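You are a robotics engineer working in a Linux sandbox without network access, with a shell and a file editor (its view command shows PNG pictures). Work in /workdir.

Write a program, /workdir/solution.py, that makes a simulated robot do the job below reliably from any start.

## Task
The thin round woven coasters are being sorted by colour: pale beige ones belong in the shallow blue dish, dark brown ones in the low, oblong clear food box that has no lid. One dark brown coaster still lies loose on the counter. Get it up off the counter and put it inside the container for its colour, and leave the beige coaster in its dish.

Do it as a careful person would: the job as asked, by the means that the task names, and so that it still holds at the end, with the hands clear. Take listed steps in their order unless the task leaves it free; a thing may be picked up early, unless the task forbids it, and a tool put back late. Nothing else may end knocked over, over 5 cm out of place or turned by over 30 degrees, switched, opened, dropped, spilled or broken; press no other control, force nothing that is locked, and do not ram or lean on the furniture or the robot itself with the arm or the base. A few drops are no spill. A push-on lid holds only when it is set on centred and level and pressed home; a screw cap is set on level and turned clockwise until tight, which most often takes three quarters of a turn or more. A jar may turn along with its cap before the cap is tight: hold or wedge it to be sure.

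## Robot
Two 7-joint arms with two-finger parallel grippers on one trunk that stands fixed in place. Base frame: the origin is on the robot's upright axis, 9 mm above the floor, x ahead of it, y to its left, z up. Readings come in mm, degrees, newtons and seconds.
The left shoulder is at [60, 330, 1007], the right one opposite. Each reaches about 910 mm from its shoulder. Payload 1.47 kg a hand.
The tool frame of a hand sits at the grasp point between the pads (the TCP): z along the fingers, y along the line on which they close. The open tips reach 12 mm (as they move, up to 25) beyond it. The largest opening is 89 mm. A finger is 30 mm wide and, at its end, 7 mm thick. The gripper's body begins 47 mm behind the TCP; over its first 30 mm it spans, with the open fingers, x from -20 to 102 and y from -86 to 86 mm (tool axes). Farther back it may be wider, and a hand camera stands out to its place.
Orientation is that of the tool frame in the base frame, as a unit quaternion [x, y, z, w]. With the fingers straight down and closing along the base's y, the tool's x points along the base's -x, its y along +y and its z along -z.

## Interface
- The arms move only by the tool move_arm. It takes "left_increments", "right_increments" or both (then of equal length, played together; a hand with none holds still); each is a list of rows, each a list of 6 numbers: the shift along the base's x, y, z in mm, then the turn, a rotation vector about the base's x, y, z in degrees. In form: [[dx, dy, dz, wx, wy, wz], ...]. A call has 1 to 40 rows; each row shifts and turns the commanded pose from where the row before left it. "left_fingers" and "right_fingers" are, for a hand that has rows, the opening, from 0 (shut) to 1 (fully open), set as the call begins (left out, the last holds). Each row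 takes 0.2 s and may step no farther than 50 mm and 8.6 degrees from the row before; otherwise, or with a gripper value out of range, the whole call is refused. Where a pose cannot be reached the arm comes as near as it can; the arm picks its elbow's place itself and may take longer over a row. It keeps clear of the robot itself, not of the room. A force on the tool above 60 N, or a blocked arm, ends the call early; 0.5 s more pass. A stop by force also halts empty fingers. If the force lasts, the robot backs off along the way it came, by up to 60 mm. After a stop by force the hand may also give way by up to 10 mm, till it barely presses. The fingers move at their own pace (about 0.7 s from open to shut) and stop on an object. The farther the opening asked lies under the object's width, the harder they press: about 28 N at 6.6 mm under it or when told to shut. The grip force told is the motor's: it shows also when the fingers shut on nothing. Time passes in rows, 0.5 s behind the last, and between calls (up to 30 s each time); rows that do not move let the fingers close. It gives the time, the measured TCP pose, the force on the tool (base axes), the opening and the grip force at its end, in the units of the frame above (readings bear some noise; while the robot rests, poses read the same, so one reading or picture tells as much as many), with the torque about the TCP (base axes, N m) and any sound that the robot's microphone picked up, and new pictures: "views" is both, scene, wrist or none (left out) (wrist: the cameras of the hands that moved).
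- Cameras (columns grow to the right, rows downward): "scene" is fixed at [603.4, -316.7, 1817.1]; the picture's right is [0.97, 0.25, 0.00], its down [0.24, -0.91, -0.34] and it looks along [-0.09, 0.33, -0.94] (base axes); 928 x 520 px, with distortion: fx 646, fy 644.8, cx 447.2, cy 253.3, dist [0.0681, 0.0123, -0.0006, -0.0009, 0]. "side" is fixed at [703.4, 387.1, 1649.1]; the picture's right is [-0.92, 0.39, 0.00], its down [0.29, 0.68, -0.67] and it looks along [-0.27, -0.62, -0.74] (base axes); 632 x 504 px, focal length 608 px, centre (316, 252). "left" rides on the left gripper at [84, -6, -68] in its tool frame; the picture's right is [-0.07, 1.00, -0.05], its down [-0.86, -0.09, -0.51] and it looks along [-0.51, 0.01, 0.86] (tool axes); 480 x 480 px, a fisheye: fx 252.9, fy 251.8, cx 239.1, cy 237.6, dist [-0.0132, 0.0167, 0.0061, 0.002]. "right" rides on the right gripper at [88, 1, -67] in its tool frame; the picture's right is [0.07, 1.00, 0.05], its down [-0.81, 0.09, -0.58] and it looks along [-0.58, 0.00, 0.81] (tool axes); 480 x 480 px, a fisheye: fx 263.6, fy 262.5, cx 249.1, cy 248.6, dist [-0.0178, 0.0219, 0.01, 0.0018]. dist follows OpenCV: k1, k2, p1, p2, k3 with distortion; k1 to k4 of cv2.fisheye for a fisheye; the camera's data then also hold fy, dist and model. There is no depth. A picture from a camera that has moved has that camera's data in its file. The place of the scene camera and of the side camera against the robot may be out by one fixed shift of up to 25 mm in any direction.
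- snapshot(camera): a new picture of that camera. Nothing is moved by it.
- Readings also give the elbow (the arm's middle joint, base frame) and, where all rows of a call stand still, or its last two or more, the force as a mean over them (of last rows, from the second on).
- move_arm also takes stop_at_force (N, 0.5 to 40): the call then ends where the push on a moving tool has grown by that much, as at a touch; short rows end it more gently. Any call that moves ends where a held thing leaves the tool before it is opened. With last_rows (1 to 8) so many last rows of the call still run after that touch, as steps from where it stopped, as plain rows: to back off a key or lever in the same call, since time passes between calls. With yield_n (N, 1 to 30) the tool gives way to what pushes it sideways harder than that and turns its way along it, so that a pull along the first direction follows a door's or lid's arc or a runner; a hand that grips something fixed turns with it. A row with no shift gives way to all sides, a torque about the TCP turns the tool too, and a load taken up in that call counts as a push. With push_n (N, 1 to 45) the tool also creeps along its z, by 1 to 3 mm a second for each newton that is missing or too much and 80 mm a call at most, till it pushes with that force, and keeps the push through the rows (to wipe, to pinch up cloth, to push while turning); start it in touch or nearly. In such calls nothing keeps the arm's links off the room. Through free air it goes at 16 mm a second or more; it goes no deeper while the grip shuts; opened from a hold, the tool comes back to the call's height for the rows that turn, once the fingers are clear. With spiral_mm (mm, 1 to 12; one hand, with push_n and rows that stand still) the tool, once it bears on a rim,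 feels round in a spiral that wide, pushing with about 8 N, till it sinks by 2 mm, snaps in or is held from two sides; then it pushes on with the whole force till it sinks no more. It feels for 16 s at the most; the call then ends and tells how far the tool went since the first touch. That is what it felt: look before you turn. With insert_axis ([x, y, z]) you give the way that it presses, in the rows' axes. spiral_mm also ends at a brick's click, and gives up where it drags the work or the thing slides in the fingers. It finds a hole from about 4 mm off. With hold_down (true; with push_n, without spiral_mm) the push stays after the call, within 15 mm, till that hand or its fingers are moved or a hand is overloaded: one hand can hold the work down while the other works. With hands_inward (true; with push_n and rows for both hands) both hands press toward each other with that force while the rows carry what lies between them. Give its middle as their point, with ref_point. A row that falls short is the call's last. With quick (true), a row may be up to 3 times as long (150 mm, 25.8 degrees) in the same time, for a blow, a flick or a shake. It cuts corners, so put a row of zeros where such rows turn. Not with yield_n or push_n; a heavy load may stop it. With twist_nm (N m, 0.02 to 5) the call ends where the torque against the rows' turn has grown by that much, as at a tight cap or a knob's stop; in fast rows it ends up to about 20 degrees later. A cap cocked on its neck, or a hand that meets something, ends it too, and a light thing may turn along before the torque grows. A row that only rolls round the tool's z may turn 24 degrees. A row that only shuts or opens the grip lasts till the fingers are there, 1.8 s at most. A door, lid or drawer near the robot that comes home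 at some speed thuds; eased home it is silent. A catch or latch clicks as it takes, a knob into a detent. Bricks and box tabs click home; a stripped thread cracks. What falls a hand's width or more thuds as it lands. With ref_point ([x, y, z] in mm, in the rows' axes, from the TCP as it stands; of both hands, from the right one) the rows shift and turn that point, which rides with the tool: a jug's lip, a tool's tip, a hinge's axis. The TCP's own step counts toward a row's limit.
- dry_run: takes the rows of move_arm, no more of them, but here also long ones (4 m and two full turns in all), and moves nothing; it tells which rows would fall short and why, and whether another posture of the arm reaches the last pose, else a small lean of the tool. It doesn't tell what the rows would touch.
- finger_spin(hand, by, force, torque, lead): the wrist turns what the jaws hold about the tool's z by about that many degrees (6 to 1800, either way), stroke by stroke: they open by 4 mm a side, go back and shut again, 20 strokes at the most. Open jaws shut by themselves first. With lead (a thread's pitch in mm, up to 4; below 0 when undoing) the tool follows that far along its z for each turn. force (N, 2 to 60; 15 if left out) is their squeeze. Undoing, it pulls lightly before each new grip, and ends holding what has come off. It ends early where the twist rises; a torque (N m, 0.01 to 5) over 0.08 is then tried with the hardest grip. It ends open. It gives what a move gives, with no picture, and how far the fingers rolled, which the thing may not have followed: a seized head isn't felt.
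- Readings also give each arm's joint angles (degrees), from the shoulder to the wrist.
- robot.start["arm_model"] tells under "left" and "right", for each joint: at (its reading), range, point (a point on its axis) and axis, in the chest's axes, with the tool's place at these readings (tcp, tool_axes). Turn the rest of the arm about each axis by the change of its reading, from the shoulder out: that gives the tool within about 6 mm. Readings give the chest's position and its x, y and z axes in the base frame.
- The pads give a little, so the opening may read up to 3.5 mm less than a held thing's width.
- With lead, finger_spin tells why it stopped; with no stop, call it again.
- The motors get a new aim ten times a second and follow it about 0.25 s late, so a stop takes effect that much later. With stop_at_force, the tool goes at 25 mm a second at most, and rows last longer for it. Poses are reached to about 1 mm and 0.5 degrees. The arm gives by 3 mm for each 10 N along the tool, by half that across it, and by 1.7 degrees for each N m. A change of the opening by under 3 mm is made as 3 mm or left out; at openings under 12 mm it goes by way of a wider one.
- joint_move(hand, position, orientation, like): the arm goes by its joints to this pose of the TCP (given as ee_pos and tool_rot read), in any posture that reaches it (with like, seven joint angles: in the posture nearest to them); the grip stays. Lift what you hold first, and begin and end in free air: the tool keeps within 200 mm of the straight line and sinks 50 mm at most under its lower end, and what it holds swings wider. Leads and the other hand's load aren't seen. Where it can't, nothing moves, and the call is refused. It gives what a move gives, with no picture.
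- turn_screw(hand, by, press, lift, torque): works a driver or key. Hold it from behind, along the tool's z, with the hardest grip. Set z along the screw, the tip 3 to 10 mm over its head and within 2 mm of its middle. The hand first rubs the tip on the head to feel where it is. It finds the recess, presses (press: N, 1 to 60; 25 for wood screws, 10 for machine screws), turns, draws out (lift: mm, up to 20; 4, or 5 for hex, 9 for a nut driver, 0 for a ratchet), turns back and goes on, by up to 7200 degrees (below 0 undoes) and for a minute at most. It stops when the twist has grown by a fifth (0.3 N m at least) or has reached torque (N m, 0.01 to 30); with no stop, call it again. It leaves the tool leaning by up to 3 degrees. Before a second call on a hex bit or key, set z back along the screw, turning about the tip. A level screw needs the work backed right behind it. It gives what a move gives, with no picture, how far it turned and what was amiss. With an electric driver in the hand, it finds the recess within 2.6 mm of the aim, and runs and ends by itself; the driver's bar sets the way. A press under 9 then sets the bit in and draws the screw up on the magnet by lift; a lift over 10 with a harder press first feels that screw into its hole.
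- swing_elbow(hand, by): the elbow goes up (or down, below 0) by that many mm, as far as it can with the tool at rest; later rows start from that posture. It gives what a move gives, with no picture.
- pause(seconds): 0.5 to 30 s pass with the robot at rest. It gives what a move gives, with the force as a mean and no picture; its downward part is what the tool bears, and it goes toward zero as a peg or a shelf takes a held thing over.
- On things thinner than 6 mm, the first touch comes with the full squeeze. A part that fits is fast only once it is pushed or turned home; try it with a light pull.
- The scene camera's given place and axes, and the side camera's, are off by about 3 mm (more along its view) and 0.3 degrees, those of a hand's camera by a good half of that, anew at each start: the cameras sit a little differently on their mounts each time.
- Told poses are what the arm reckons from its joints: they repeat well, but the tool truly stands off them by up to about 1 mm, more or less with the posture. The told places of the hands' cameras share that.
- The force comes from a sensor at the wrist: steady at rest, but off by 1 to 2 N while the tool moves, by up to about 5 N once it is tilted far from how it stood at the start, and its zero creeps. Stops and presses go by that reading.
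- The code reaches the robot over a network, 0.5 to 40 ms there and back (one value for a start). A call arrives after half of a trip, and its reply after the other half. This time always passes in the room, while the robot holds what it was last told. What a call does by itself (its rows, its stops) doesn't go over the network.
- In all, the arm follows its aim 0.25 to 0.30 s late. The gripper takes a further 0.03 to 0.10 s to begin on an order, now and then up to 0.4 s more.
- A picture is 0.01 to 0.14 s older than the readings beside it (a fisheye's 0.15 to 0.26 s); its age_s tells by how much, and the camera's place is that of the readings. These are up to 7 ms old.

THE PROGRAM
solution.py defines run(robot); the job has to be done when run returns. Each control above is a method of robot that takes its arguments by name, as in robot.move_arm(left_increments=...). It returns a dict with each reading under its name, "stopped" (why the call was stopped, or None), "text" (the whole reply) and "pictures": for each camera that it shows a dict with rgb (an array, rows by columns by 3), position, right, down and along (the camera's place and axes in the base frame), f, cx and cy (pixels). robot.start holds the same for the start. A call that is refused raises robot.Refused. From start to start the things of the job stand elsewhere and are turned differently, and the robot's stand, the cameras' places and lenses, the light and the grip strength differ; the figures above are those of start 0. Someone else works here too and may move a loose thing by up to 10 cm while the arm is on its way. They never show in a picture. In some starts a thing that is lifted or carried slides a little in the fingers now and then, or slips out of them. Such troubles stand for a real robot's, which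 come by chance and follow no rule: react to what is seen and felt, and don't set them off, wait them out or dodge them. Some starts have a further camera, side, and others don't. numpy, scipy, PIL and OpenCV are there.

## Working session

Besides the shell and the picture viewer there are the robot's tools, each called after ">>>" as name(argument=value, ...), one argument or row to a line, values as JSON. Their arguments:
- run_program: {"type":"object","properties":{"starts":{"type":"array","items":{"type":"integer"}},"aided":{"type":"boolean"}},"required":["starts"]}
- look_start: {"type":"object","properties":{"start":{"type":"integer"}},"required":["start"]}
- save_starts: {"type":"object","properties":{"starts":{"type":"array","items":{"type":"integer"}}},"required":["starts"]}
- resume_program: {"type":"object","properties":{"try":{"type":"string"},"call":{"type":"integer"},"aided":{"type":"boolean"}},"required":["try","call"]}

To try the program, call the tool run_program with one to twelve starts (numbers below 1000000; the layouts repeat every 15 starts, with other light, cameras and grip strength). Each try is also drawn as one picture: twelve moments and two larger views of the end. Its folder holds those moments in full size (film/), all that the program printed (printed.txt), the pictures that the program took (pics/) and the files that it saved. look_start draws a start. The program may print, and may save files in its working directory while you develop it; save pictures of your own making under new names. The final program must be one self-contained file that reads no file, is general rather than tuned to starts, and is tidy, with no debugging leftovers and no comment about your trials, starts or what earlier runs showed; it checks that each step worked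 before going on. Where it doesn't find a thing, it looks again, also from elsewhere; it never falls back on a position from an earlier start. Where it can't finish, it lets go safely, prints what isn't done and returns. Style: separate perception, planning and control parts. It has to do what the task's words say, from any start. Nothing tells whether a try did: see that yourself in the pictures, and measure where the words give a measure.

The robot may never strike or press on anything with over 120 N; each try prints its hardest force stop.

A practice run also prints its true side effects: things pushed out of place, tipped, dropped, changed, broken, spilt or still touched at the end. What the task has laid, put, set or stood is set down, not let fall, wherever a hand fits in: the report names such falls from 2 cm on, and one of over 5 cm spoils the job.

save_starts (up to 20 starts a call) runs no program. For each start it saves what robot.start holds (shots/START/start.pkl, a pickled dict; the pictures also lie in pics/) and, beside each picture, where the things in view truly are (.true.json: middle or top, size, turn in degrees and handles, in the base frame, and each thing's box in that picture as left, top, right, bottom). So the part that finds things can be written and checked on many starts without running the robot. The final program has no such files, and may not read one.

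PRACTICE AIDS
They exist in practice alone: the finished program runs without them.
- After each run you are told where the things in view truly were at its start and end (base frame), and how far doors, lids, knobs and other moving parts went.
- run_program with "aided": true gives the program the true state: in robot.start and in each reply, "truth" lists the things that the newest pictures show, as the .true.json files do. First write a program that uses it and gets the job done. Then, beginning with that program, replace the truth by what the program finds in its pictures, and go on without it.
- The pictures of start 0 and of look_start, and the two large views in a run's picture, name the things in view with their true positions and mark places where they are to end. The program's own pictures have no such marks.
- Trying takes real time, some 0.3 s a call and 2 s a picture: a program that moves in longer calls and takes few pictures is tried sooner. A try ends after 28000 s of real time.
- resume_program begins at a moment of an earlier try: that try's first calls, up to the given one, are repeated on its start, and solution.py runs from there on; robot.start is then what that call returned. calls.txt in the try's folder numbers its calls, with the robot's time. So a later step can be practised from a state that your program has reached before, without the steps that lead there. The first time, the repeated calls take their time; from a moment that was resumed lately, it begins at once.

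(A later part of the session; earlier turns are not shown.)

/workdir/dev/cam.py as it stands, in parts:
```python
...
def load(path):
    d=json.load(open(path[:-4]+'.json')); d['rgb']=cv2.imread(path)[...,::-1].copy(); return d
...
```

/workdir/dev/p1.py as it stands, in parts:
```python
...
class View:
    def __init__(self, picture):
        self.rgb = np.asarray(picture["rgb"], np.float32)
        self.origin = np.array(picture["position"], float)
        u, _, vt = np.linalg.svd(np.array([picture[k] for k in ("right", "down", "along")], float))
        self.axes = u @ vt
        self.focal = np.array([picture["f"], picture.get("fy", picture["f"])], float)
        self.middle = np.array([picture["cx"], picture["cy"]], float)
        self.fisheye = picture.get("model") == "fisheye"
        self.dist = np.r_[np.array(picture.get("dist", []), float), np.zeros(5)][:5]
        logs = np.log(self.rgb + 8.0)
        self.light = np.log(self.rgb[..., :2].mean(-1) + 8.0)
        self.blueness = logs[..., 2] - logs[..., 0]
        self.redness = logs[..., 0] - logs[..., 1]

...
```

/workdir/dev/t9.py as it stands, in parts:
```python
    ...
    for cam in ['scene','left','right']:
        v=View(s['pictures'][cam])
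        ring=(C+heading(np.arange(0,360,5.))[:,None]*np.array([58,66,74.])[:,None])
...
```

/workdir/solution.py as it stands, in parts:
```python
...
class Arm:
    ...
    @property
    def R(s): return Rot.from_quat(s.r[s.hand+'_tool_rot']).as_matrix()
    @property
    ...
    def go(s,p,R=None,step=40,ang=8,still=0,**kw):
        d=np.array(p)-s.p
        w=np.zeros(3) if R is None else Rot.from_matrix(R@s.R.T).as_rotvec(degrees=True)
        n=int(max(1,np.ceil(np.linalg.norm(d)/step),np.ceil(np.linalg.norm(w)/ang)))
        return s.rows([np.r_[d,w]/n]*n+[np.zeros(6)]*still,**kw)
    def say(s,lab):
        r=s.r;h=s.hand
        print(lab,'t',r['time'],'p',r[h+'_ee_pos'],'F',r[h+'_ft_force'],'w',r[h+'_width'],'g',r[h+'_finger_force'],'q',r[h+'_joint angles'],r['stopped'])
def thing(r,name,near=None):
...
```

View /workdir/dev/v.png

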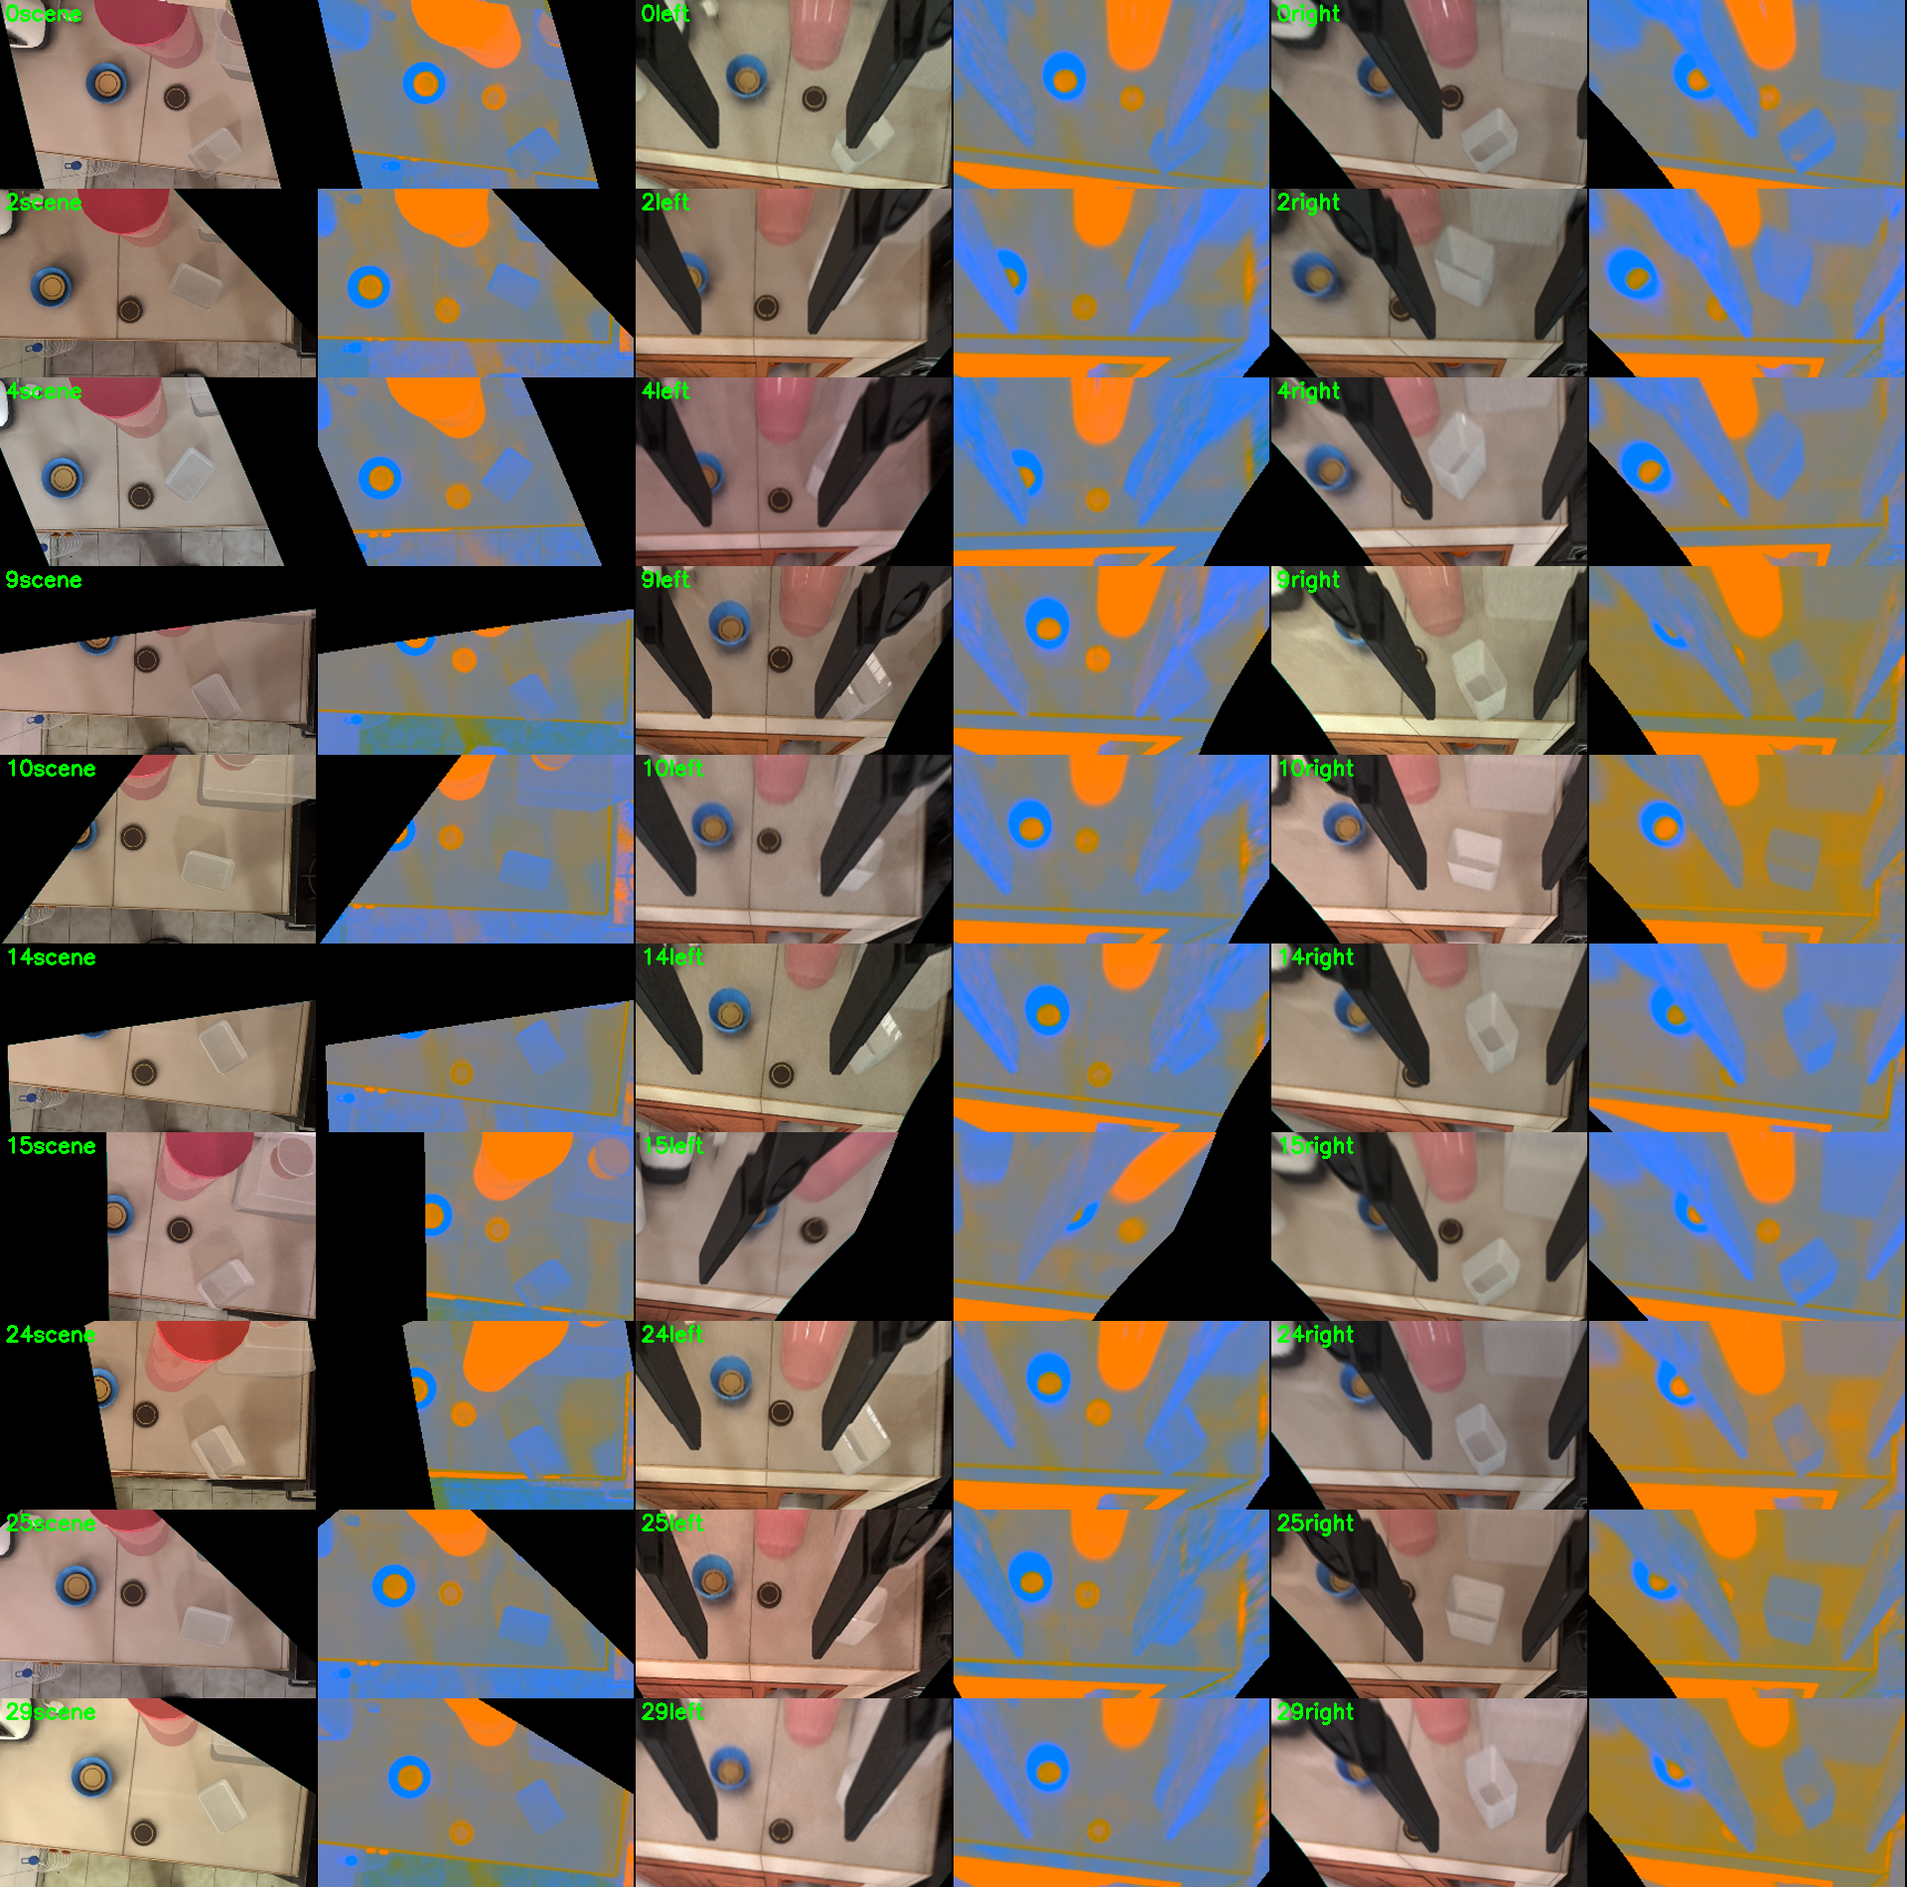

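```bash
cd /workdir; ls runs/007_start8/pics | head -8; head -20 runs/007_start8/calls.txt | cut -c1-200; cat runs/007_start8/printed.txt | tail -20 | cut -c1-250; grep -l "left the tool" runs/*/printed.txt runs/*/calls.txt
```

```text
000_left.json
000_left.png
000_right.json
000_right.png
000_scene.json
000_scene.png
000_side.json
000_side.png
1 2.5 s move_arm
2 3.2 s move_arm
3 4.0 s move_arm
Traceback (most recent call last):
  File "solution.py", line 51, in run
    A.go(at(28,-8),R,step=2,stop_at_force=3,views='wrist'); zt=(A.p+A.R@seat)[2]
    ~~~~^^^^^^^^^^^^^^^^^^^^^^^^^^^^^^^^^^^^^^^^^^^^^^^^^^
  File "solution.py", line 28, in go
    return s.rows([np.r_[d,w]/n]*n+[np.zeros(6)]*still,**kw)
           ~~~~~~^^^^^^^^^^^^^^^^^^^^^^^^^^^^^^^^^^^^^^^^^^^
  File "solution.py", line 23, in rows
    s.r=s.robot.move_arm(**a,**kw); return s.r
        ~~~~~~~~~~~~~~~~^^^^^^^^^^
Refused: the rows must be a list of 1 to 40 entries
runs/003_start1/printed.txt
runs/005_start44/printed.txt
```

```bash
cd /workdir; cat > dev/main.py <<'E'
"""Put the loose dark brown coaster into the clear food box.

The coaster is a shade wider than the open jaws. The fingertips are set on the counter beside
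it, slid over it until it wedges between them, and closed on its edge. The hand then lowers it
into the box with the jaws along the box's length.

Lengths are in mm and angles in degrees, in the base frame unless said otherwise.
"""
from dataclasses import dataclass, replace
from functools import cached_property
from itertools import product

import cv2
import numpy as np
from scipy.optimize import least_squares
from scipy.spatial.transform import Rotation

UP = np.array([0.0, 0.0, 1.0])

COASTER_RADIUS, COASTER_THICK = 45.0, 6.0
RING_RADIUS = 31.8                         # the pale ring woven into the coaster's face
BOX_HALF = np.array([80.0, 55.0])          # outside half length and half width
BOX_HEIGHT, BOX_WALL, BOX_FLOOR, BOX_CORNER = 65.0, 3.0, 4.0, 16.0
DISH_HEIGHT = 35.0

WORK_AREA = (480.0, 1120.0, -500.0, 600.0)  # x from, x to, y from, y to
WORK_HEIGHTS = np.arange(860.0, 1001.0, 35.0)


def heading(angle):
    """Level unit vector(s) at this angle from the base's x."""
    a = np.radians(angle)
    return np.stack([np.cos(a), np.sin(a), np.zeros_like(a)], -1)


def wrapped(angle, period=360.0):
    return (angle + period / 2) % period - period / 2


def apart(a, b):
    """Distance between two points as seen from above."""
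    return np.linalg.norm((a - b)[..., :2], axis=-1)


# ------------------------------------------------------------------------------------------
# Perception
# ------------------------------------------------------------------------------------------

@dataclass(frozen=True, eq=False)
class Box:
    """The food box: the middle of its underside, and the heading of its length."""
    centre: np.ndarray
    yaw: float

    @cached_property
    def axes(self):
        return np.column_stack([heading(self.yaw), heading(self.yaw + 90), UP])

    def outside_by(self, points):
        """How far points lie outside the wall as seen from above; below 0 inside."""
        q = np.abs(((points - self.centre) @ self.axes)[..., :2]) - BOX_HALF + BOX_CORNER
        return np.linalg.norm(np.maximum(q, 0), axis=-1) + np.minimum(q.max(-1), 0) - BOX_CORNER

    def distance(self, points, hollow=False):
        """Distance of points from the box as a block, or from its wall alone."""
        aside = self.outside_by(points)
        if hollow:
            aside = np.maximum(aside, -BOX_WALL - aside)
        above = points[..., 2] - self.centre[2] - BOX_HEIGHT
        return np.hypot(np.maximum(aside, 0), np.maximum(above, 0))

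    def holds(self, coaster):
        return self.outside_by(coaster) < -20 and coaster[2] < self.centre[2] + BOX_HEIGHT - 15


class View:
    """A picture with its camera model."""

    def __init__(self, picture):
        self.origin = np.array(picture["position"], float)
        u, _, vt = np.linalg.svd(np.array([picture[k] for k in ("right", "down", "along")], float))
        self.axes = u @ vt
        self.focal = np.array([picture["f"], picture.get("fy", picture["f"])], float)
        self.middle = np.array([picture["cx"], picture["cy"]], float)
        self.fisheye = picture.get("model") == "fisheye"
        self.dist = np.r_[np.array(picture.get("dist", []), float), np.zeros(5)][:5]
        rgb = np.asarray(picture["rgb"], np.float32) + 8.0
        self.light = np.log(rgb[..., :2].mean(-1))
        self.blueness = np.log(rgb[..., 2] / rgb[..., 0])
        self.redness = np.log(rgb[..., 0] / rgb[..., 1])

    def project(self, points):
        q = (points - self.origin) @ self.axes.T
        k = self.dist
        if self.fisheye:
            r = np.hypot(q[..., 0], q[..., 1]) + 1e-9
            t = np.arctan2(r, q[..., 2])
            xy = q[..., :2] * (t * np.polyval(np.r_[k[3::-1], 1.0], t * t) / r)[..., None]
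            seen = t < 1.0
        else:
            x, y = (q[..., i] / np.maximum(q[..., 2], 1.0) for i in (0, 1))
            r2 = x * x + y * y
            gain = 1 + r2 * (k[0] + r2 * (k[1] + r2 * k[4]))
            xy = np.stack([x * gain + 2 * k[2] * x * y + k[3] * (r2 + 2 * x * x),
                           y * gain + k[2] * (r2 + 2 * y * y) + 2 * k[3] * x * y], -1)
            seen = r2 < 2.0
        pixels = xy * self.focal + self.middle
        pixels[~seen] = -10.0
        return pixels.astype(np.float32)

    def sample(self, image, points):
        """The image at a two-dimensional array of points; NaN where they are out of view."""
        return cv2.remap(image, self.project(points), None, cv2.INTER_LINEAR,
                         borderMode=cv2.BORDER_CONSTANT, borderValue=np.nan)

    def onto_plane(self, points, anchor, normal):
        """Points moved along their lines of sight onto a plane."""
        rays = points - self.origin
        return self.origin + rays * ((anchor - self.origin) @ normal / (rays @ normal))[..., None]

    def pixel_size(self, point):
        return np.linalg.norm(point - self.origin) / self.focal[0]


def area_around(point, half):
    return (point[0] - half, point[0] + half, point[1] - half, point[1] + half)


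def plane_grid(area, z, step):
    x, y = np.meshgrid(np.arange(area[0], area[1], step), np.arange(area[2], area[3], step))
    return np.stack([x, y, np.full_like(x, z)], -1)


def disc_spokes(normal, count):
    """Unit vectors all round a normal."""
    first = np.cross([0.0, 1.0, 0.0], normal)
    first /= np.linalg.norm(first)
    turn = np.linspace(0, 2 * np.pi, count, endpoint=False)
    return np.outer(np.cos(turn), first) + np.outer(np.sin(turn), np.cross(normal, first))


def crest(response):
    """For each row: the place of its highest hump, as a fractional index, and its height."""
    response = np.nan_to_num(response, nan=-1.0)
    index, height = np.arange(response.shape[1]), response.max(1)
    near = np.abs(index - response.argmax(1)[:, None]) <= 8
    weight = np.maximum(response - 0.5 * height[:, None], 0) * near + 1e-9
    return weight @ index / weight.sum(1), height


def fit_ring(view, centre, normal=UP):
    """Fit the coaster's ring near a guess: the middle of its face, and the share that fits."""
    spokes, gap = disc_spokes(normal, 72), 16
    for span in (7.0, 3.0, 2.5):
        radii = RING_RADIUS + 0.25 * np.arange(-4 * span - gap, 4 * span + gap + 1)
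        profile = view.sample(np.exp(view.light), centre + spokes[:, None] * radii[:, None])
        profile = cv2.GaussianBlur(profile, (13, 1), 3.0)
        flanks = np.maximum(profile[:, :-2 * gap], profile[:, 2 * gap:])
        place, height = crest(profile[:, gap:-gap] / flanks - 1)
        marks = (centre + spokes * (radii[gap] + 0.25 * place)[:, None])[height > 0.08]
        if len(marks) < 24:
            return centre, 0.0
        fit = least_squares(
            lambda c: np.linalg.norm(view.onto_plane(marks, c, normal) - c, axis=1) - RING_RADIUS,
            centre, loss="cauchy", f_scale=0.5, max_nfev=30)
        centre = fit.x
    return centre, np.sum(np.abs(fit.fun) < max(0.6, 0.5 * view.pixel_size(centre))) / len(spokes)


def coaster_candidates(view, z, area, step=2.0):
    """Scored places on a level plane that look like a dark disc with a pale ring."""
    r = np.hypot(*np.meshgrid(*[np.arange(-52, 52.1, step)] * 2))
    disc = r < 52
    template = 0.6 * (r > COASTER_RADIUS) + np.exp(-0.5 * ((r - RING_RADIUS) / 2.5) ** 2)
    template = ((template - template[disc].mean()) * disc).astype(np.float32)
    window = (disc / disc.sum()).astype(np.float32)
    grid = plane_grid(area, z, step)
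    image = np.nan_to_num(view.sample(view.light, grid) - np.median(view.light))
    image = cv2.GaussianBlur(image, (0, 0), 0.8)
    variance = cv2.filter2D(image * image, -1, window) - cv2.filter2D(image, -1, window) ** 2
    score = cv2.filter2D(image, -1, template) / np.sqrt(
        (np.maximum(variance, 0) + 0.005) * disc.sum() * (template ** 2).sum())
    peaks = (score == cv2.dilate(score, np.ones((15, 15)))) & (score > 0.35)
    return list(zip(score[peaks], grid[peaks]))


def find_coaster(view, heights, area):
    """The middle of the dark coaster's face, or None."""
    candidates = [c for z in heights for c in coaster_candidates(view, z, area)]
    for _, guess in sorted(candidates, key=lambda c: -c[0])[:5]:
        centre, share = fit_ring(view, guess)
        if share > 0.6:
            return centre
    return None


def box_silhouette(box, eye):
    """Points and outward normals on the box's outline as seen from the eye.

    A wall seen from outside ends at its foot, one seen from inside at its rim.
    """
    points, normals = [], []
    for axis, sign in product((0, 1), (1, -1)):
        normal = sign * box.axes[:, axis]
        middle = box.centre + BOX_HALF[axis] * normal
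        if (eye - middle) @ normal < 0:
            middle = middle + BOX_HEIGHT * UP
        along = np.linspace(-1, 1, 24) * (BOX_HALF[1 - axis] - BOX_CORNER)
        points.append(middle + np.outer(along, box.axes[:, 1 - axis]))
        normals.append(np.tile(normal, (len(along), 1)))
    return np.array(points), np.array(normals)


def fit_box(view, box):
    """Fit the box's outline near a guess: the box, and the share that fits on each wall."""
    paleness = view.blueness + 0.5 * view.light
    gap = int(max(4, 3 * view.pixel_size(box.centre)))
    for span in (10.0, 5.0, 3.0):
        points, normals = box_silhouette(box, view.origin)
        offsets = 0.5 * np.arange(-2 * span - gap, 2 * span + gap + 1)
        lines = points.reshape(-1, 1, 3) + normals.reshape(-1, 1, 3) * offsets[:, None]
        profile = cv2.GaussianBlur(view.sample(paleness, lines), (7, 1), 1.5)
        light = view.sample(view.light, lines)
        place, height = crest(profile[:, :-2 * gap] - profile[:, 2 * gap:])
        usable = (height > 0.04) & (light.min(1) > np.median(light[light > 0]) - 0.6)
        usable = usable.reshape(4, -1)
        marks = points + normals * (offsets[gap] + 0.5 * place).reshape(4, -1, 1)
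        if usable.sum() < 16:
            return box, np.zeros(4)

        def moved(change):
            return Box(box.centre + np.r_[change[:2], 0], box.yaw + change[2])

        fit = least_squares(lambda change: moved(change).outside_by(marks[usable]),
                            np.zeros(3), loss="cauchy", f_scale=1.0, max_nfev=30)
        box = moved(fit.x)
    fitting = np.abs(box.outside_by(marks)) < max(2.0, 1.2 * view.pixel_size(box.centre))
    return box, np.mean(usable & fitting, axis=1)


def box_candidates(view, z, area, step=2.5):
    """Places and headings, best first, where four edges enclose a paler, bluer patch."""
    middle = np.array([np.mean(area[:2]), np.mean(area[2:])])
    half = np.hypot(area[1] - area[0], area[3] - area[2]) / 2 + 100
    grid = plane_grid(area_around(middle, half), z, step)
    vivid = np.abs(view.blueness - np.median(view.blueness)) > 0.5
    blueness = np.where(vivid, np.nan, view.blueness).astype(np.float32)
    levels = [cv2.GaussianBlur(view.sample(blueness, grid + h * UP), (0, 0), 1.0)
              for h in (0, BOX_HEIGHT)]
    size = len(grid)
    along = np.arange(size) * step - half
    found = []
    for yaw in range(0, 180, 6):
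        turn = cv2.getRotationMatrix2D((half / step, half / step), yaw, 1.0)
        turned = [cv2.warpAffine(level, turn, (size, size), borderValue=np.nan) for level in levels]
        eye = turn[:, :2] @ (view.origin[:2] - middle)
        walls = []
        for axis in (0, 1):
            length = int(2 * (BOX_HALF[1 - axis] - BOX_CORNER) / step)
            drops = [np.roll(level, 2, 1 - axis) - np.roll(level, -2, 1 - axis) for level in turned]
            foot, rim = (cv2.blur(np.nan_to_num(np.clip(drop, -0.1, 0.1)),
                                  (length, 1) if axis else (1, length)) for drop in drops)
            for sign in (1, -1):
                from_outside = np.expand_dims(sign * (eye[axis] - along) > 0, axis)
                walls.append(np.roll(sign * np.where(from_outside, foot, rim),
                                     -sign * round(BOX_HALF[axis] / step), 1 - axis))
        places = np.stack(np.meshgrid(along, along), -1) @ turn[:, :2] + middle
        within = np.all((places > area[::2]) & (places < area[1::2]), axis=-1)
        score = (np.mean(walls, 0) + np.min(walls, 0)) * within
        best = np.unravel_index(score.argmax(), score.shape)
        found.append((score[best], Box(np.r_[places[best], z], float(yaw))))
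    return [box for _, box in sorted(found, key=lambda f: -f[0])]


def find_box(view, z, area):
    """The box standing at height z and the share of its outline that fits, or (None, 0)."""
    fits = [fit_box(view, guess) for guess in box_candidates(view, z, area)[:5]]
    box, shares = max(fits, key=lambda fit: fit[1].mean())
    return (box, shares.mean()) if shares.mean() > 0.55 else (None, 0.0)


class Clutter:
    """What else stands on the counter, as maps of the distance to it."""
    STEP = 4.0

    def __init__(self, views, counter, coaster, box):
        self.counter = counter
        grid = plane_grid(WORK_AREA, counter, self.STEP)
        bare, red, blue = (np.zeros(grid.shape[:2], bool) for _ in range(3))
        for view in views:
            light, blueness, redness = (self.against_counter(view, image, grid, coaster, box)
                                        for image in (view.light, view.blueness, view.redness))
            lit = light > -0.6
            bare |= lit & (np.abs(redness) < 0.1) & (blueness > -0.2) & (blueness < 0.06)
            red |= redness > 0.18
            blue |= blueness > 0.5
        on_counter = np.cumsum(bare, axis=1) * self.STEP > 100
        to_dish = self.distance_map(blue, 3)
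        unknown = (on_counter & ~bare & (to_dish > 50) & (apart(grid, coaster) > COASTER_RADIUS + 25)
                   & (box.outside_by(grid) > 35))
        self.maps = {"dish": to_dish, "tall": self.distance_map(unknown & red, 7),
                     "doubtful": self.distance_map(unknown, 9)}

    @staticmethod
    def against_counter(view, image, grid, coaster, box):
        """A colour channel on the grid, less its usual value round the coaster and the box."""
        values = view.sample(cv2.GaussianBlur(image, (0, 0), 1.5), grid)
        usual = values[(np.minimum(apart(grid, coaster), apart(grid, box.centre)) < 220)
                       & np.isfinite(values)]
        return values - (np.median(usual) if len(usual) else np.nan)

    def distance_map(self, mask, least):
        mask = cv2.morphologyEx(mask.astype(np.uint8), cv2.MORPH_OPEN, np.ones((least, least)))
        return np.minimum(cv2.distanceTransform(1 - mask, cv2.DIST_L2, 5), 1000) * self.STEP

    def distance(self, kind, points):
        cells = np.rint((points[..., :2] - WORK_AREA[::2]) / self.STEP).astype(int)
        cells = np.clip(cells, 0, np.array(self.maps[kind].shape[::-1]) - 1)
        aside = self.maps[kind][cells[..., 1], cells[..., 0]]
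        height = points[..., 2] - self.counter
        if kind == "dish":
            return np.hypot(aside, np.maximum(height - DISH_HEIGHT, 0))
        return aside - 0.1 * height            # a tall container may widen towards its top


# ------------------------------------------------------------------------------------------
# Planning
# ------------------------------------------------------------------------------------------

SHOULDERS = {"left": np.array([60.0, 330.0, 1007.0]), "right": np.array([60.0, -330.0, 1007.0])}
TOOL_LENGTH, WRIST_OFFSET, ARM_LENGTH = 247.0, 76.0, 649.0
SEAT = np.array([-15.0, 0.0, 12.0])        # tool frame: between the corners that take the coaster
FINGER_HALF_SPAN = ((0, 21, 41, 51, 61, 70), (52, 59, 59, 69, 77, 86))   # by height over the tips

HOVER = BOX_HEIGHT + 20.0                  # fingertips over the counter while travelling
LEAD_IN, PUSH_THROUGH = 28.0, 5.0          # the seat's stroke before and past the coaster's middle
PITCHES = np.arange(0.0, 46.0, 5.0)
LEAST_REACH, LEAST_ROOM, LEAST_PLAY, MOST_FALL, MOST_TWIST = 8.0, 6.0, 3.0, 17.0, 130.0


def block(x, y, z, step):
    """Points that fill a block with these ranges."""
    ticks = [np.linspace(low, high, int(np.ceil((high - low) / step)) + 1) for low, high in (x, y, z)]
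    return np.stack(np.meshgrid(*ticks), -1).reshape(-1, 3)


FINGERS = np.array([[x, side * np.interp(height, *FINGER_HALF_SPAN), SEAT[2] - height] for x, side, height
                    in product((-15.5, 0, 15.5), (1, -1), np.arange(0, 90, 2.0))])
HAND = np.vstack([FINGERS,
                  block((-20, 20), (-55, 55), (-77, -47), 10),       # palm
                  block((64, 104), (-24, 24), (-110, -47), 10),      # camera
                  block((-45, 45), (-55, 55), (-250, -90), 30)])     # wrist


@dataclass(frozen=True, eq=False)
class Pose:
    """A hand's pose. Its camera points along yaw, and its fingers lean that way by pitch."""
    seat: np.ndarray
    yaw: float
    pitch: float
    roll: float = 0.0

    DOWNWARD = np.diag([1.0, -1.0, -1.0])

    @classmethod
    def of_tool(cls, tcp, rotation, near_yaw):
        yaw, roll, pitch = Rotation.from_matrix(rotation @ cls.DOWNWARD).as_euler("ZXY", degrees=True)
        return cls(tcp + rotation @ SEAT, near_yaw + wrapped(yaw - near_yaw), -pitch, roll)

    @cached_property
    def rotation(self):
        turn = Rotation.from_euler("ZXY", [self.yaw, self.roll, -self.pitch], degrees=True)
        return turn.as_matrix() @ self.DOWNWARD

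    @property
    def tcp(self):
        return self.seat - self.rotation @ SEAT

    def to_base(self, points):
        return self.tcp + points @ self.rotation.T

    def to_tool(self, points):
        return (points - self.tcp) @ self.rotation

    def shifted(self, shift):
        return replace(self, seat=self.seat + shift)

    def at_height(self, z):
        return replace(self, seat=np.r_[self.seat[:2], z])

    def towards(self, other, share):
        return Pose(*(a + share * (b - a) for a, b in zip(
            (self.seat, self.yaw, self.pitch, self.roll), (other.seat, other.yaw, other.pitch, other.roll))))

    def angle_to(self, other):
        return np.degrees(Rotation.from_matrix(other.rotation @ self.rotation.T).magnitude())


def bearing(hand, point):
    """Heading of a point from that hand's shoulder."""
    x, y, _ = point - SHOULDERS[hand]
    return np.degrees(np.arctan2(y, x))


def spare_reach(hand, pose):
    """How much farther the arm could stretch at this pose."""
    axis = pose.rotation[:, 2]
    arm = SHOULDERS[hand] - (pose.tcp - TOOL_LENGTH * axis)
    along = arm @ axis
    return ARM_LENGTH - np.hypot(np.linalg.norm(arm - along * axis) - WRIST_OFFSET, along)


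def rest_pose(hand, swing=0.0):
    """In front of the shoulder and clear of the counter, with the camera overlooking it."""
    return Pose(SHOULDERS[hand] + 340 * heading(swing) + 200 * UP, swing, 35.0)


def lookout(hand, point, counter):
    """A pose with the camera over the point, or as near to that as the arm reaches."""
    yaw = bearing(hand, point)
    for back, pitch in product(np.arange(60.0, 400.0, 30.0), (20.0, 30.0, 40.0)):
        pose = Pose(point - back * heading(yaw), yaw, pitch).at_height(counter + HOVER + 25)
        if spare_reach(hand, pose) > 20:
            return pose
    return rest_pose(hand)


def coaster_edge(face, normal=UP):
    """Points on both edges of a coaster whose face has this middle."""
    edge = face + COASTER_RADIUS * disc_spokes(normal, 36)
    return np.vstack([edge, edge - COASTER_THICK * normal])


def seated_coaster(grasp):
    """Where a coaster taken at this pose sits in the tool frame: its face's middle and normal."""
    face = grasp.seat - 5 * heading(grasp.yaw) + (COASTER_THICK - 1) * UP
    return grasp.to_tool(face), UP @ grasp.rotation


class Planner:
    """Chooses grasps, releases and routes for one state of the counter."""

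    def __init__(self, box, clutter, counter):
        self.box, self.clutter, self.counter = box, clutter, counter

    def room(self, poses):
        """The open hand's least distance from the clutter seen, and from what may be there."""
        points = np.vstack([pose.to_base(HAND) for pose in poses])
        dish, tall, doubtful = (self.clutter.distance(kind, points).min()
                                for kind in ("dish", "tall", "doubtful"))
        return min(dish, tall), doubtful

    def merit(self, hand, poses):
        """How well an arm can work at these poses, coming from above; None if it can't."""
        poses = poses + [pose.at_height(self.counter + HOVER) for pose in poses]
        reach = min(spare_reach(hand, pose) for pose in poses)
        twist = abs(poses[0].yaw - bearing(hand, poses[0].seat))
        if reach < LEAST_REACH or twist > MOST_TWIST:
            return None
        room, doubtful = self.room(poses)
        if room < LEAST_ROOM:
            return None
        return min(room, 25) + 0.4 * min(doubtful, 20) + 0.15 * min(reach, 35) - 0.03 * twist

    def grasps(self, hand, coaster):
        """Scored poses at which the fingertips come down beside the coaster."""
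        middle, found = np.r_[coaster[:2], self.counter], []
        for twist, pitch in product(np.arange(-120.0, 121.0, 12.0), PITCHES):
            yaw = bearing(hand, middle) + twist
            stroke = [Pose(middle + d * heading(yaw), yaw, pitch) for d in (LEAD_IN, -PUSH_THROUGH)]
            merit = self.merit(hand, stroke)
            if merit is None:
                continue
            room = min(self.box.distance(pose.to_base(HAND)).min() for pose in stroke)
            if room >= LEAST_ROOM:
                found.append((merit + min(room, 20) - 0.05 * abs(pitch - 15), stroke[0]))
        return found

    def lowered(self, pose, face, normal):
        """The hand, turned as in this pose, centred low in the box with the coaster it holds.

        Gives a score that weighs the play to the walls against the gap to the floor, and the pose.
        """
        pose = replace(pose, seat=self.box.centre)
        entering = pose.to_base(np.vstack([FINGERS, coaster_edge(face, normal)]))
        everything = np.vstack([entering, pose.to_base(HAND)])
        local = (entering - self.box.centre) @ self.box.axes
        found = []
        for gap in np.arange(1.0, MOST_FALL, 1.5):
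            lift = BOX_FLOOR + gap - local[:, 2].min()
            fall = pose.to_base(face)[2] + lift - self.box.centre[2] - BOX_FLOOR - COASTER_THICK
            inside = local[local[:, 2] + lift < BOX_HEIGHT + 2, :2]
            shift = self.box.axes @ np.r_[-(inside.min(0) + inside.max(0)) / 2, lift]
            play = self.box.distance(everything + shift, hollow=True).min()
            if play >= LEAST_PLAY and fall <= MOST_FALL:
                found.append((min(play, 6.5) - 0.4 * fall, pose.shifted(shift)))
        return max(found, key=lambda f: f[0], default=None)

    def releases(self, hand, held=None):
        """Scored poses at which to let go in the box; the coaster is level unless told."""
        facing, found = bearing(hand, self.box.centre), []
        for side, pitch, roll in product((90, -90), PITCHES, (0.0, 4.0, -4.0, 8.0, -8.0)):
            pose = Pose(self.box.centre, facing + wrapped(self.box.yaw + side - facing), pitch, roll)
            if spare_reach(hand, pose) < LEAST_REACH or abs(pose.yaw - facing) > MOST_TWIST:
                continue
            low = self.lowered(pose, *(held or seated_coaster(pose)))
            merit = self.merit(hand, [low[1]]) if low else None
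            if merit is not None:
                found.append((merit + 3 * low[0], low[1]))
        return found

    def transfer(self, coaster, hand_in_use):
        """The best (hand, grasp, release), or None."""
        found = []
        for hand in SHOULDERS:
            releases = self.releases(hand)
            grasps = self.grasps(hand, coaster) if releases else []
            for (first, grasp), (second, release) in product(grasps, releases):
                tilt = abs(release.pitch - grasp.pitch)
                if tilt <= 20:
                    score = (first + second - 0.1 * tilt - 0.02 * abs(release.yaw - grasp.yaw)
                             + 6 * (hand == hand_in_use))
                    found.append((score, (hand, grasp, release)))
        return max(found, key=lambda f: f[0])[1] if found else None

    def route(self, start, goal):
        """Waypoints to the goal, bowed towards the robot where tall things call for it."""
        def room(path):
            poses = [a.towards(b, share) for a, b in zip([start] + path, path)
                     for share in np.linspace(0, 1, 9)]
            return min(20, self.room(poses)[0], self.room([start, goal])[0] - 2)

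        middle = start.towards(goal, 0.5)
        return max([[goal]] + [[middle.shifted([-bow, 0, 0]), goal] for bow in (40, 80, 120)], key=room)


# ------------------------------------------------------------------------------------------
# Control
# ------------------------------------------------------------------------------------------

OPEN, PINCH = 1.0, 0.88                    # finger openings


class Arm:
    """One arm with its gripper and camera."""

    def __init__(self, robot, hand):
        self.robot, self.hand, self.reading = robot, hand, robot.start
        model = robot.start["arm_model"][hand]
        self.twist_sign = -np.sign(np.dot(model["axis"][6], model["tool_axes"][2]))

    def read(self, name):
        return self.reading[f"{self.hand}_{name}"]

    @property
    def pose(self):
        tcp = np.array(self.read("ee_pos"), float)
        near_yaw = bearing(self.hand, tcp) + self.twist_sign * self.read("joint angles")[6]
        return Pose.of_tool(tcp, Rotation.from_quat(self.read("tool_rot")).as_matrix(), near_yaw)

    @property
    def holding(self):
        return self.read("width") > 82 and self.read("finger_force") > 6

    def play(self, rows, **options):
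        self.reading = self.robot.move_arm(
            **{f"{self.hand}_increments": np.asarray(rows, float).tolist()}, **options)

    def move(self, goal, step=30.0, guard=None):
        """Go straight to the goal, stopping at a push of guard newtons; tells if it got there."""
        start = self.pose
        turn = abs(goal.yaw - start.yaw) + abs(goal.pitch - start.pitch) + abs(goal.roll - start.roll)
        count = int(max(np.linalg.norm(goal.seat - start.seat) / step, turn / 8)) + 1
        poses = [start.towards(goal, share) for share in np.linspace(0, 1, count + 1)]
        rows = [np.r_[b.tcp - a.tcp, Rotation.from_matrix(b.rotation @ a.rotation.T).as_rotvec(degrees=True)]
                for a, b in zip(poses, poses[1:])]
        for first in range(0, count, 40):
            self.play(rows[first:first + 40], **({"stop_at_force": guard} if guard else {}))
            aim = poses[min(first + 40, count)]
            if (self.reading["stopped"] or np.linalg.norm(self.pose.seat - aim.seat) > 4
                    or self.pose.angle_to(aim) > 3):
                return False
        return True

    def rise(self, z):
        """Go straight up to at least this height."""
        return self.pose.seat[2] > z - 3 or self.move(self.pose.at_height(z), step=15)

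    def set_fingers(self, opening):
        self.play(np.zeros((3, 6)), **{f"{self.hand}_fingers": opening})

    def look(self):
        self.play(np.zeros((1, 6)), views="wrist")
        return View(self.reading["pictures"][self.hand])


class Job:
    """What is known of the counter, and the steps of the job."""
    ROUNDS = 14

    def __init__(self, robot):
        self.robot = robot
        self.arms = {hand: Arm(robot, hand) for hand in SHOULDERS}
        self.arm = None                    # the arm that is out over the counter
        self.coaster = self.box = self.clutter = self.counter = None
        self.box_inspected = False

    @property
    def planner(self):
        return Planner(self.box, self.clutter, self.counter)

    # Moving about

    def travel(self, goal):
        self.arm.rise(self.counter + HOVER)
        step = 20 if self.arm.holding else 30
        return all(self.arm.move(pose, step) for pose in self.planner.route(self.arm.pose, goal))

    def withdraw(self):
        if self.arm:
            self.travel(rest_pose(self.arm.hand))
        self.arm = None

    def use(self, hand):
        if self.arm is not self.arms[hand]:
            self.withdraw()
            self.arm = self.arms[hand]

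    # Looking

    def fixed_views(self):
        return [View(self.robot.snapshot(camera=name)["pictures"][name])
                for name in ("scene", "side") if name in self.robot.start["pictures"]]

    def survey(self):
        """Look over the whole counter, from other places if need be, until both things are found."""
        self.withdraw()
        for swing in (0.0, 20.0, -20.0):
            for hand, arm in self.arms.items():
                arm.move(rest_pose(hand, swing))
            views = [arm.look() for arm in self.arms.values()] + self.fixed_views()
            heights = WORK_HEIGHTS if self.counter is None else self.counter + np.array([8.0, 45.0])
            sightings = (find_coaster(view, heights, WORK_AREA) for view in views)
            self.coaster = next((seen for seen in sightings if seen is not None), None)
            if self.coaster is None:
                continue
            if self.counter is None:
                self.counter = self.coaster[2] - COASTER_THICK
            self.box, _ = max((find_box(view, self.counter, WORK_AREA) for view in views),
                              key=lambda found: found[1])
            self.box_inspected = False
            if self.box is not None:
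                self.clutter = Clutter(views[:3], self.counter, self.coaster, self.box)
                return True
        return False

    def spot_coaster(self, view, near):
        self.coaster = find_coaster(view, self.counter + np.array([8.0, 35.0]), area_around(near, 220))

    def inspect_box(self):
        """Measure the box from close by; gives the view."""
        self.travel(lookout(self.arm.hand, self.box.centre, self.counter))
        view = self.arm.look()
        self.box, _ = find_box(view, self.counter, area_around(self.box.centre, 130))
        self.box_inspected = self.box is not None
        return view

    # Handling

    def pick(self, grasp):
        """Wedge the coaster between the fingertips and pinch it; tells if it is held."""
        arm, planned, forward = self.arm, self.coaster, heading(grasp.yaw)
        if not self.travel(grasp.at_height(self.counter + HOVER)):
            return False
        self.spot_coaster(arm.look(), planned)
        if self.coaster is None or apart(self.coaster, planned) > 8:
            return False
        grasp = replace(grasp, seat=self.coaster - COASTER_THICK * UP + LEAD_IN * forward)
        if not (arm.move(grasp.shifted(10 * UP), guard=4)
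                and not arm.move(grasp.shifted(-10 * UP), step=2, guard=3)):
            return False
        touch = arm.pose
        seen, share = fit_ring(arm.look(), self.coaster)
        if share < 0.5 or apart(seen, self.coaster) > 7 or abs(touch.seat[2] + COASTER_THICK - seen[2]) > 7:
            return False
        self.counter = touch.seat[2]
        arm.move(touch.shifted(0.9 * UP))
        arm.move(replace(grasp, seat=seen - PUSH_THROUGH * forward).at_height(self.counter + 0.9), step=4)
        arm.set_fingers(PINCH)
        return arm.holding

    def place(self, grasp, release):
        """Carry the coaster over the box, line it up by sight, lower it and let go."""
        arm = self.arm
        if not self.travel(release.at_height(self.counter + HOVER)) or not arm.holding:
            return False
        view = arm.look()
        box, shares = fit_box(view, replace(self.box, centre=np.r_[self.box.centre[:2], self.counter]))
        face, normal = seated_coaster(grasp)
        seen, share = fit_ring(view, arm.pose.to_base(face), arm.pose.rotation @ normal)
        self.box = box
        low = self.planner.lowered(replace(release, yaw=release.yaw + wrapped(box.yaw + 90 - release.yaw, 180)),
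                                   arm.pose.to_tool(seen), normal)
        if low is None:
            return False
        release = low[1]
        if not (arm.move(release.at_height(self.counter + HOVER), step=10) and arm.move(release, guard=4)):
            return False
        arm.look()
        arm.set_fingers(OPEN)
        return True

    def let_go(self):
        if self.arm.holding:
            self.arm.move(self.arm.pose.at_height(self.counter), guard=3)
        self.arm.set_fingers(OPEN)

    def carry_out(self):
        """Do the job; gives what is left undone, or None."""
        for _ in range(self.ROUNDS):
            if (self.coaster is None or self.box is None) and not self.survey():
                return "the dark coaster or the food box can't be found"
            if self.box.holds(self.coaster):
                return None
            plan = self.planner.transfer(self.coaster, self.arm and self.arm.hand)
            if plan is None:
                return "no plan"
            hand, grasp, release = plan
            self.use(hand)
            if not self.box_inspected:
                self.inspect_box()
            elif self.pick(grasp):
                placed = self.place(grasp, release)
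                self.let_go()
                near = self.arm.pose.seat
                if placed:
                    self.spot_coaster(self.inspect_box(), near)
                else:
                    self.travel(lookout(hand, near, self.counter))
                    self.spot_coaster(self.arm.look(), near)
            else:
                self.let_go()
        return "the coaster is not in the box"


def run(robot):
    job = Job(robot)
    undone = job.carry_out()
    job.withdraw()
    print(f"Not done: {undone}." if undone else "The dark coaster lies in the food box.")
E
cat > dev/hook.py <<'E'


# ---- development hook (not part of the final program)
import json as _json, time as _time, pickle as _pickle
np.set_printoptions(precision=1, suppress=True)
_log = []
_state = {"truth": None, "t": 0}
def _fmt(x):
    if isinstance(x, Box): return f"Box{np.round(x.centre,1)} {x.yaw:.1f}"
    if isinstance(x, Pose): return f"Pose{np.round(x.seat,1)} y{x.yaw:.0f} p{x.pitch:.0f} r{x.roll:.0f}"
    if isinstance(x, (tuple, list)): return "(" + ", ".join(_fmt(y) for y in x) + ")"
    if isinstance(x, np.ndarray): return str(np.round(x, 2).tolist()) if x.size < 6 else "arr"
    if isinstance(x, (float, np.floating)): return f"{x:.2f}"
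    if isinstance(x, View): return "view"
    return str(x)
_depth = [0]
def _trace(owner, name, args=False, nested=False):
    f = owner[name] if isinstance(owner, dict) else getattr(owner, name)
    def g(*a, **k):
        t = _time.process_time()
        _depth[0] += 0 if nested else 1
        r = f(*a, **k)
        _depth[0] -= 0 if nested else 1
        if _depth[0] == 0:
            print(f"{_state['t']:6.1f} {name}", _fmt(a[1:]) + str(k or '') if args else "", "->", _fmt(r), f"[{_time.process_time()-t:.2f}s]")
        return r
    if isinstance(owner, dict): owner[name] = g
    else: setattr(owner, name, g)
for _n in ("find_coaster", "find_box", "fit_box", "fit_ring", "find_bare_face", "fit_held"):
    if _n in globals(): _trace(globals(), _n)
for _n in ("transfer", "lowered", "releases_best", "drag", "release"):
    if hasattr(Planner, _n): _trace(Planner, _n)
for _n in ("pick", "place", "survey", "drag", "let_go"):
    if hasattr(Job, _n): _trace(Job, _n, nested=True)
_trace(Arm, "move", args=True, nested=True)
class _Spy:
    def __init__(s, robot):
        s.robot = robot; s.start = robot.start; s.Refused = robot.Refused; s.n = 0
    def note(s, r):
        s.n += 1; _state["t"] = r.get("time", _state["t"])
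        if r.get("stopped"): print("       STOP", r["stopped"][:140])
        if "out of reach" in r.get("text", ""): print("       REACH", r["text"][:300])
        if r.get("pictures"):
            t = r.get("truth") or []
            if isinstance(t, dict): t = t.get("things", [])
            for x in t:
                if x["name"] == "foodbox": print("       true box", x["top"], x["yaw"])
                if x["name"] == "woven coaster" and x["centre"][1] < 330: print("       true coaster", x["centre"], "tilt", x["tilt"])
            _log.append({k: v for k, v in r.items() if k != "text"})
        return r
    def move_arm(s, **k):
        r = s.note(s.robot.move_arm(**k))
        for h in ("left", "right"):
            if h + "_fingers" in k: print("       fingers", k[h + "_fingers"], r[h + "_width"], r[h + "_finger_force"])
        return r
    def snapshot(s, **k): return s.note(s.robot.snapshot(**k))
_run = run
def run(robot):
    try: _run(_Spy(robot))
    finally: _pickle.dump(_log, open("log.pkl", "wb"))
E
cat > dev/build.sh <<'E'
cat dev/main.py dev/hook.py > solution.py
E
sh dev/build.sh; cat > dev/t10.py <<'E'
import sys; sys.path.insert(0,'dev')
from main import *
import pickle,json,time
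np.set_printoptions(precision=1,suppress=True)
for i in range(15):
    s=pickle.load(open(f'shots/{i}/start.pkl','rb'))
    T=json.load(open(f'shots/{i}/pics/000_scene.true.json'))['things']
    b=[t for t in T if t['name']=='foodbox'][0]; C=np.array(T[0]['centre'])+[0,0,3]
    box=Box(np.array(b['top'])-[0,0,4],b['yaw'])
    V=[View(s['pictures'][k]) for k in ('left','right','scene')]
    t=time.time(); cl=Clutter(V,C[2]-6,C,box); P=Planner(box,cl,C[2]-6); t1=time.time()
    r=P.transfer(C,None); t2=time.time()
    if r is None: print(i,None); continue
    h,g,l=r
    print(i,h,'grasp',g.seat,round(g.yaw),g.pitch,'reach',round(spare_reach(h,g.at_height(C[2]+79))),'room',np.round(P.room([g])),'| release',l.seat-box.centre,round(l.yaw),l.pitch,l.roll,'reach',round(spare_reach(h,l.at_height(C[2]+79))),'play',box.distance(l.to_base(HAND),True).min().round(1),np.round(P.room([l])),round(t1-t,2),round(t2-t1,2))
E
python3 dev/t10.py
```

```text
0 right grasp [781.   -6.4 911. ] 47 45.0 reach 57 room [37. 36.] | release [ 4.   2.9 19.5] 36 25.0 0.0 reach 220 play 6.4 [226. 195.] 0.2 0.35
1 left grasp [627.9 251.7 929. ] 4 15.0 reach 140 room [115. 138.] | release [ 0.6 -5.  16.5] -83 15.0 0.0 reach 39 play 6.6 [119. 119.] 0.11 1.18
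2 right grasp [704.2 164.  925. ] 37 45.0 reach 46 room [155. 158.] | release [ 4.5 -2.2 21. ] -26 30.0 0.0 reach 16 play 5.8 [126.  95.] 0.12 0.35
3 left grasp [607.7 232.1 915. ] -68 15.0 reach 136 room [ 61. 148.] | release [ 4.8 -1.4 16.5] -16 15.0 0.0 reach 41 play 6.6 [152. 139.] 0.09 0.43
4 right grasp [708.  100.4 929. ] -1 40.0 reach 32 room [132. 132.] | release [ 3.   4.  19.5] 53 25.0 0.0 reach 19 play 6.4 [105. 105.] 0.06 0.13
5 right grasp [628.2 162.3 922. ] 41 30.0 reach 47 room [128. 174.] | release [ 0.3  5.  15. ] 86 10.0 0.0 reach 98 play 6.4 [202. 189.] 0.07 0.62
6 left grasp [680.5 208.6 921. ] -11 25.0 reach 137 room [125. 125.] | release [ 3.9  3.1 19.5] 38 25.0 0.0 reach 9 play 6.4 [119. 116.] 0.06 0.38
7 left grasp [644.2 153.3 918. ] 41 10.0 reach 74 room [106. 143.] | release [ 4.3 -2.6 15. ] -31 10.0 0.0 reach 39 play 6.4 [145. 145.] 0.06 0.55
8 right grasp [663.6 169.9 916. ] 40 35.0 reach 39 room [178. 185.] | release [ 4.3  2.6 16.5] 31 15.0 0.0 reach 58 play 6.6 [105. 103.] 0.07 0.2
9 left grasp [805.6 104.6 929. ] 18 45.0 reach 46 room [35. 32.] | release [ 2.5 -4.3 19.5] -60 25.0 0.0 reach 15 play 6.4 [155. 155.] 0.07 0.53
10 left grasp [838.1 131.1 919. ] -14 40.0 reach 39 room [51. 51.] | release [ 4.9 -1.2 21. ] -14 30.0 0.0 reach 15 play 5.8 [239. 202.] 0.07 0.27
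11 None
12 left grasp [652.4 206.3 929. ] -12 10.0 reach 89 room [81. 82.] | release [ 2.5 -4.3 15. ] -60 10.0 0.0 reach 32 play 6.4 [177. 174.] 0.06 0.64
13 left grasp [624.8 133.2 923. ] -42 20.0 reach 138 room [211. 211.] | release [ 0.4 -5.  15. ] -85 10.0 0.0 reach 31 play 6.4 [226. 226.] 0.18 0.99
14 right grasp [663.6 110.5 928. ] 36 30.0 reach 50 room [131. 215.] | release [ 9.3 -0.4 16.3] -60 15.0 4.0 reach 10 play 6.0 [168.  41.] 0.12 0.48
```

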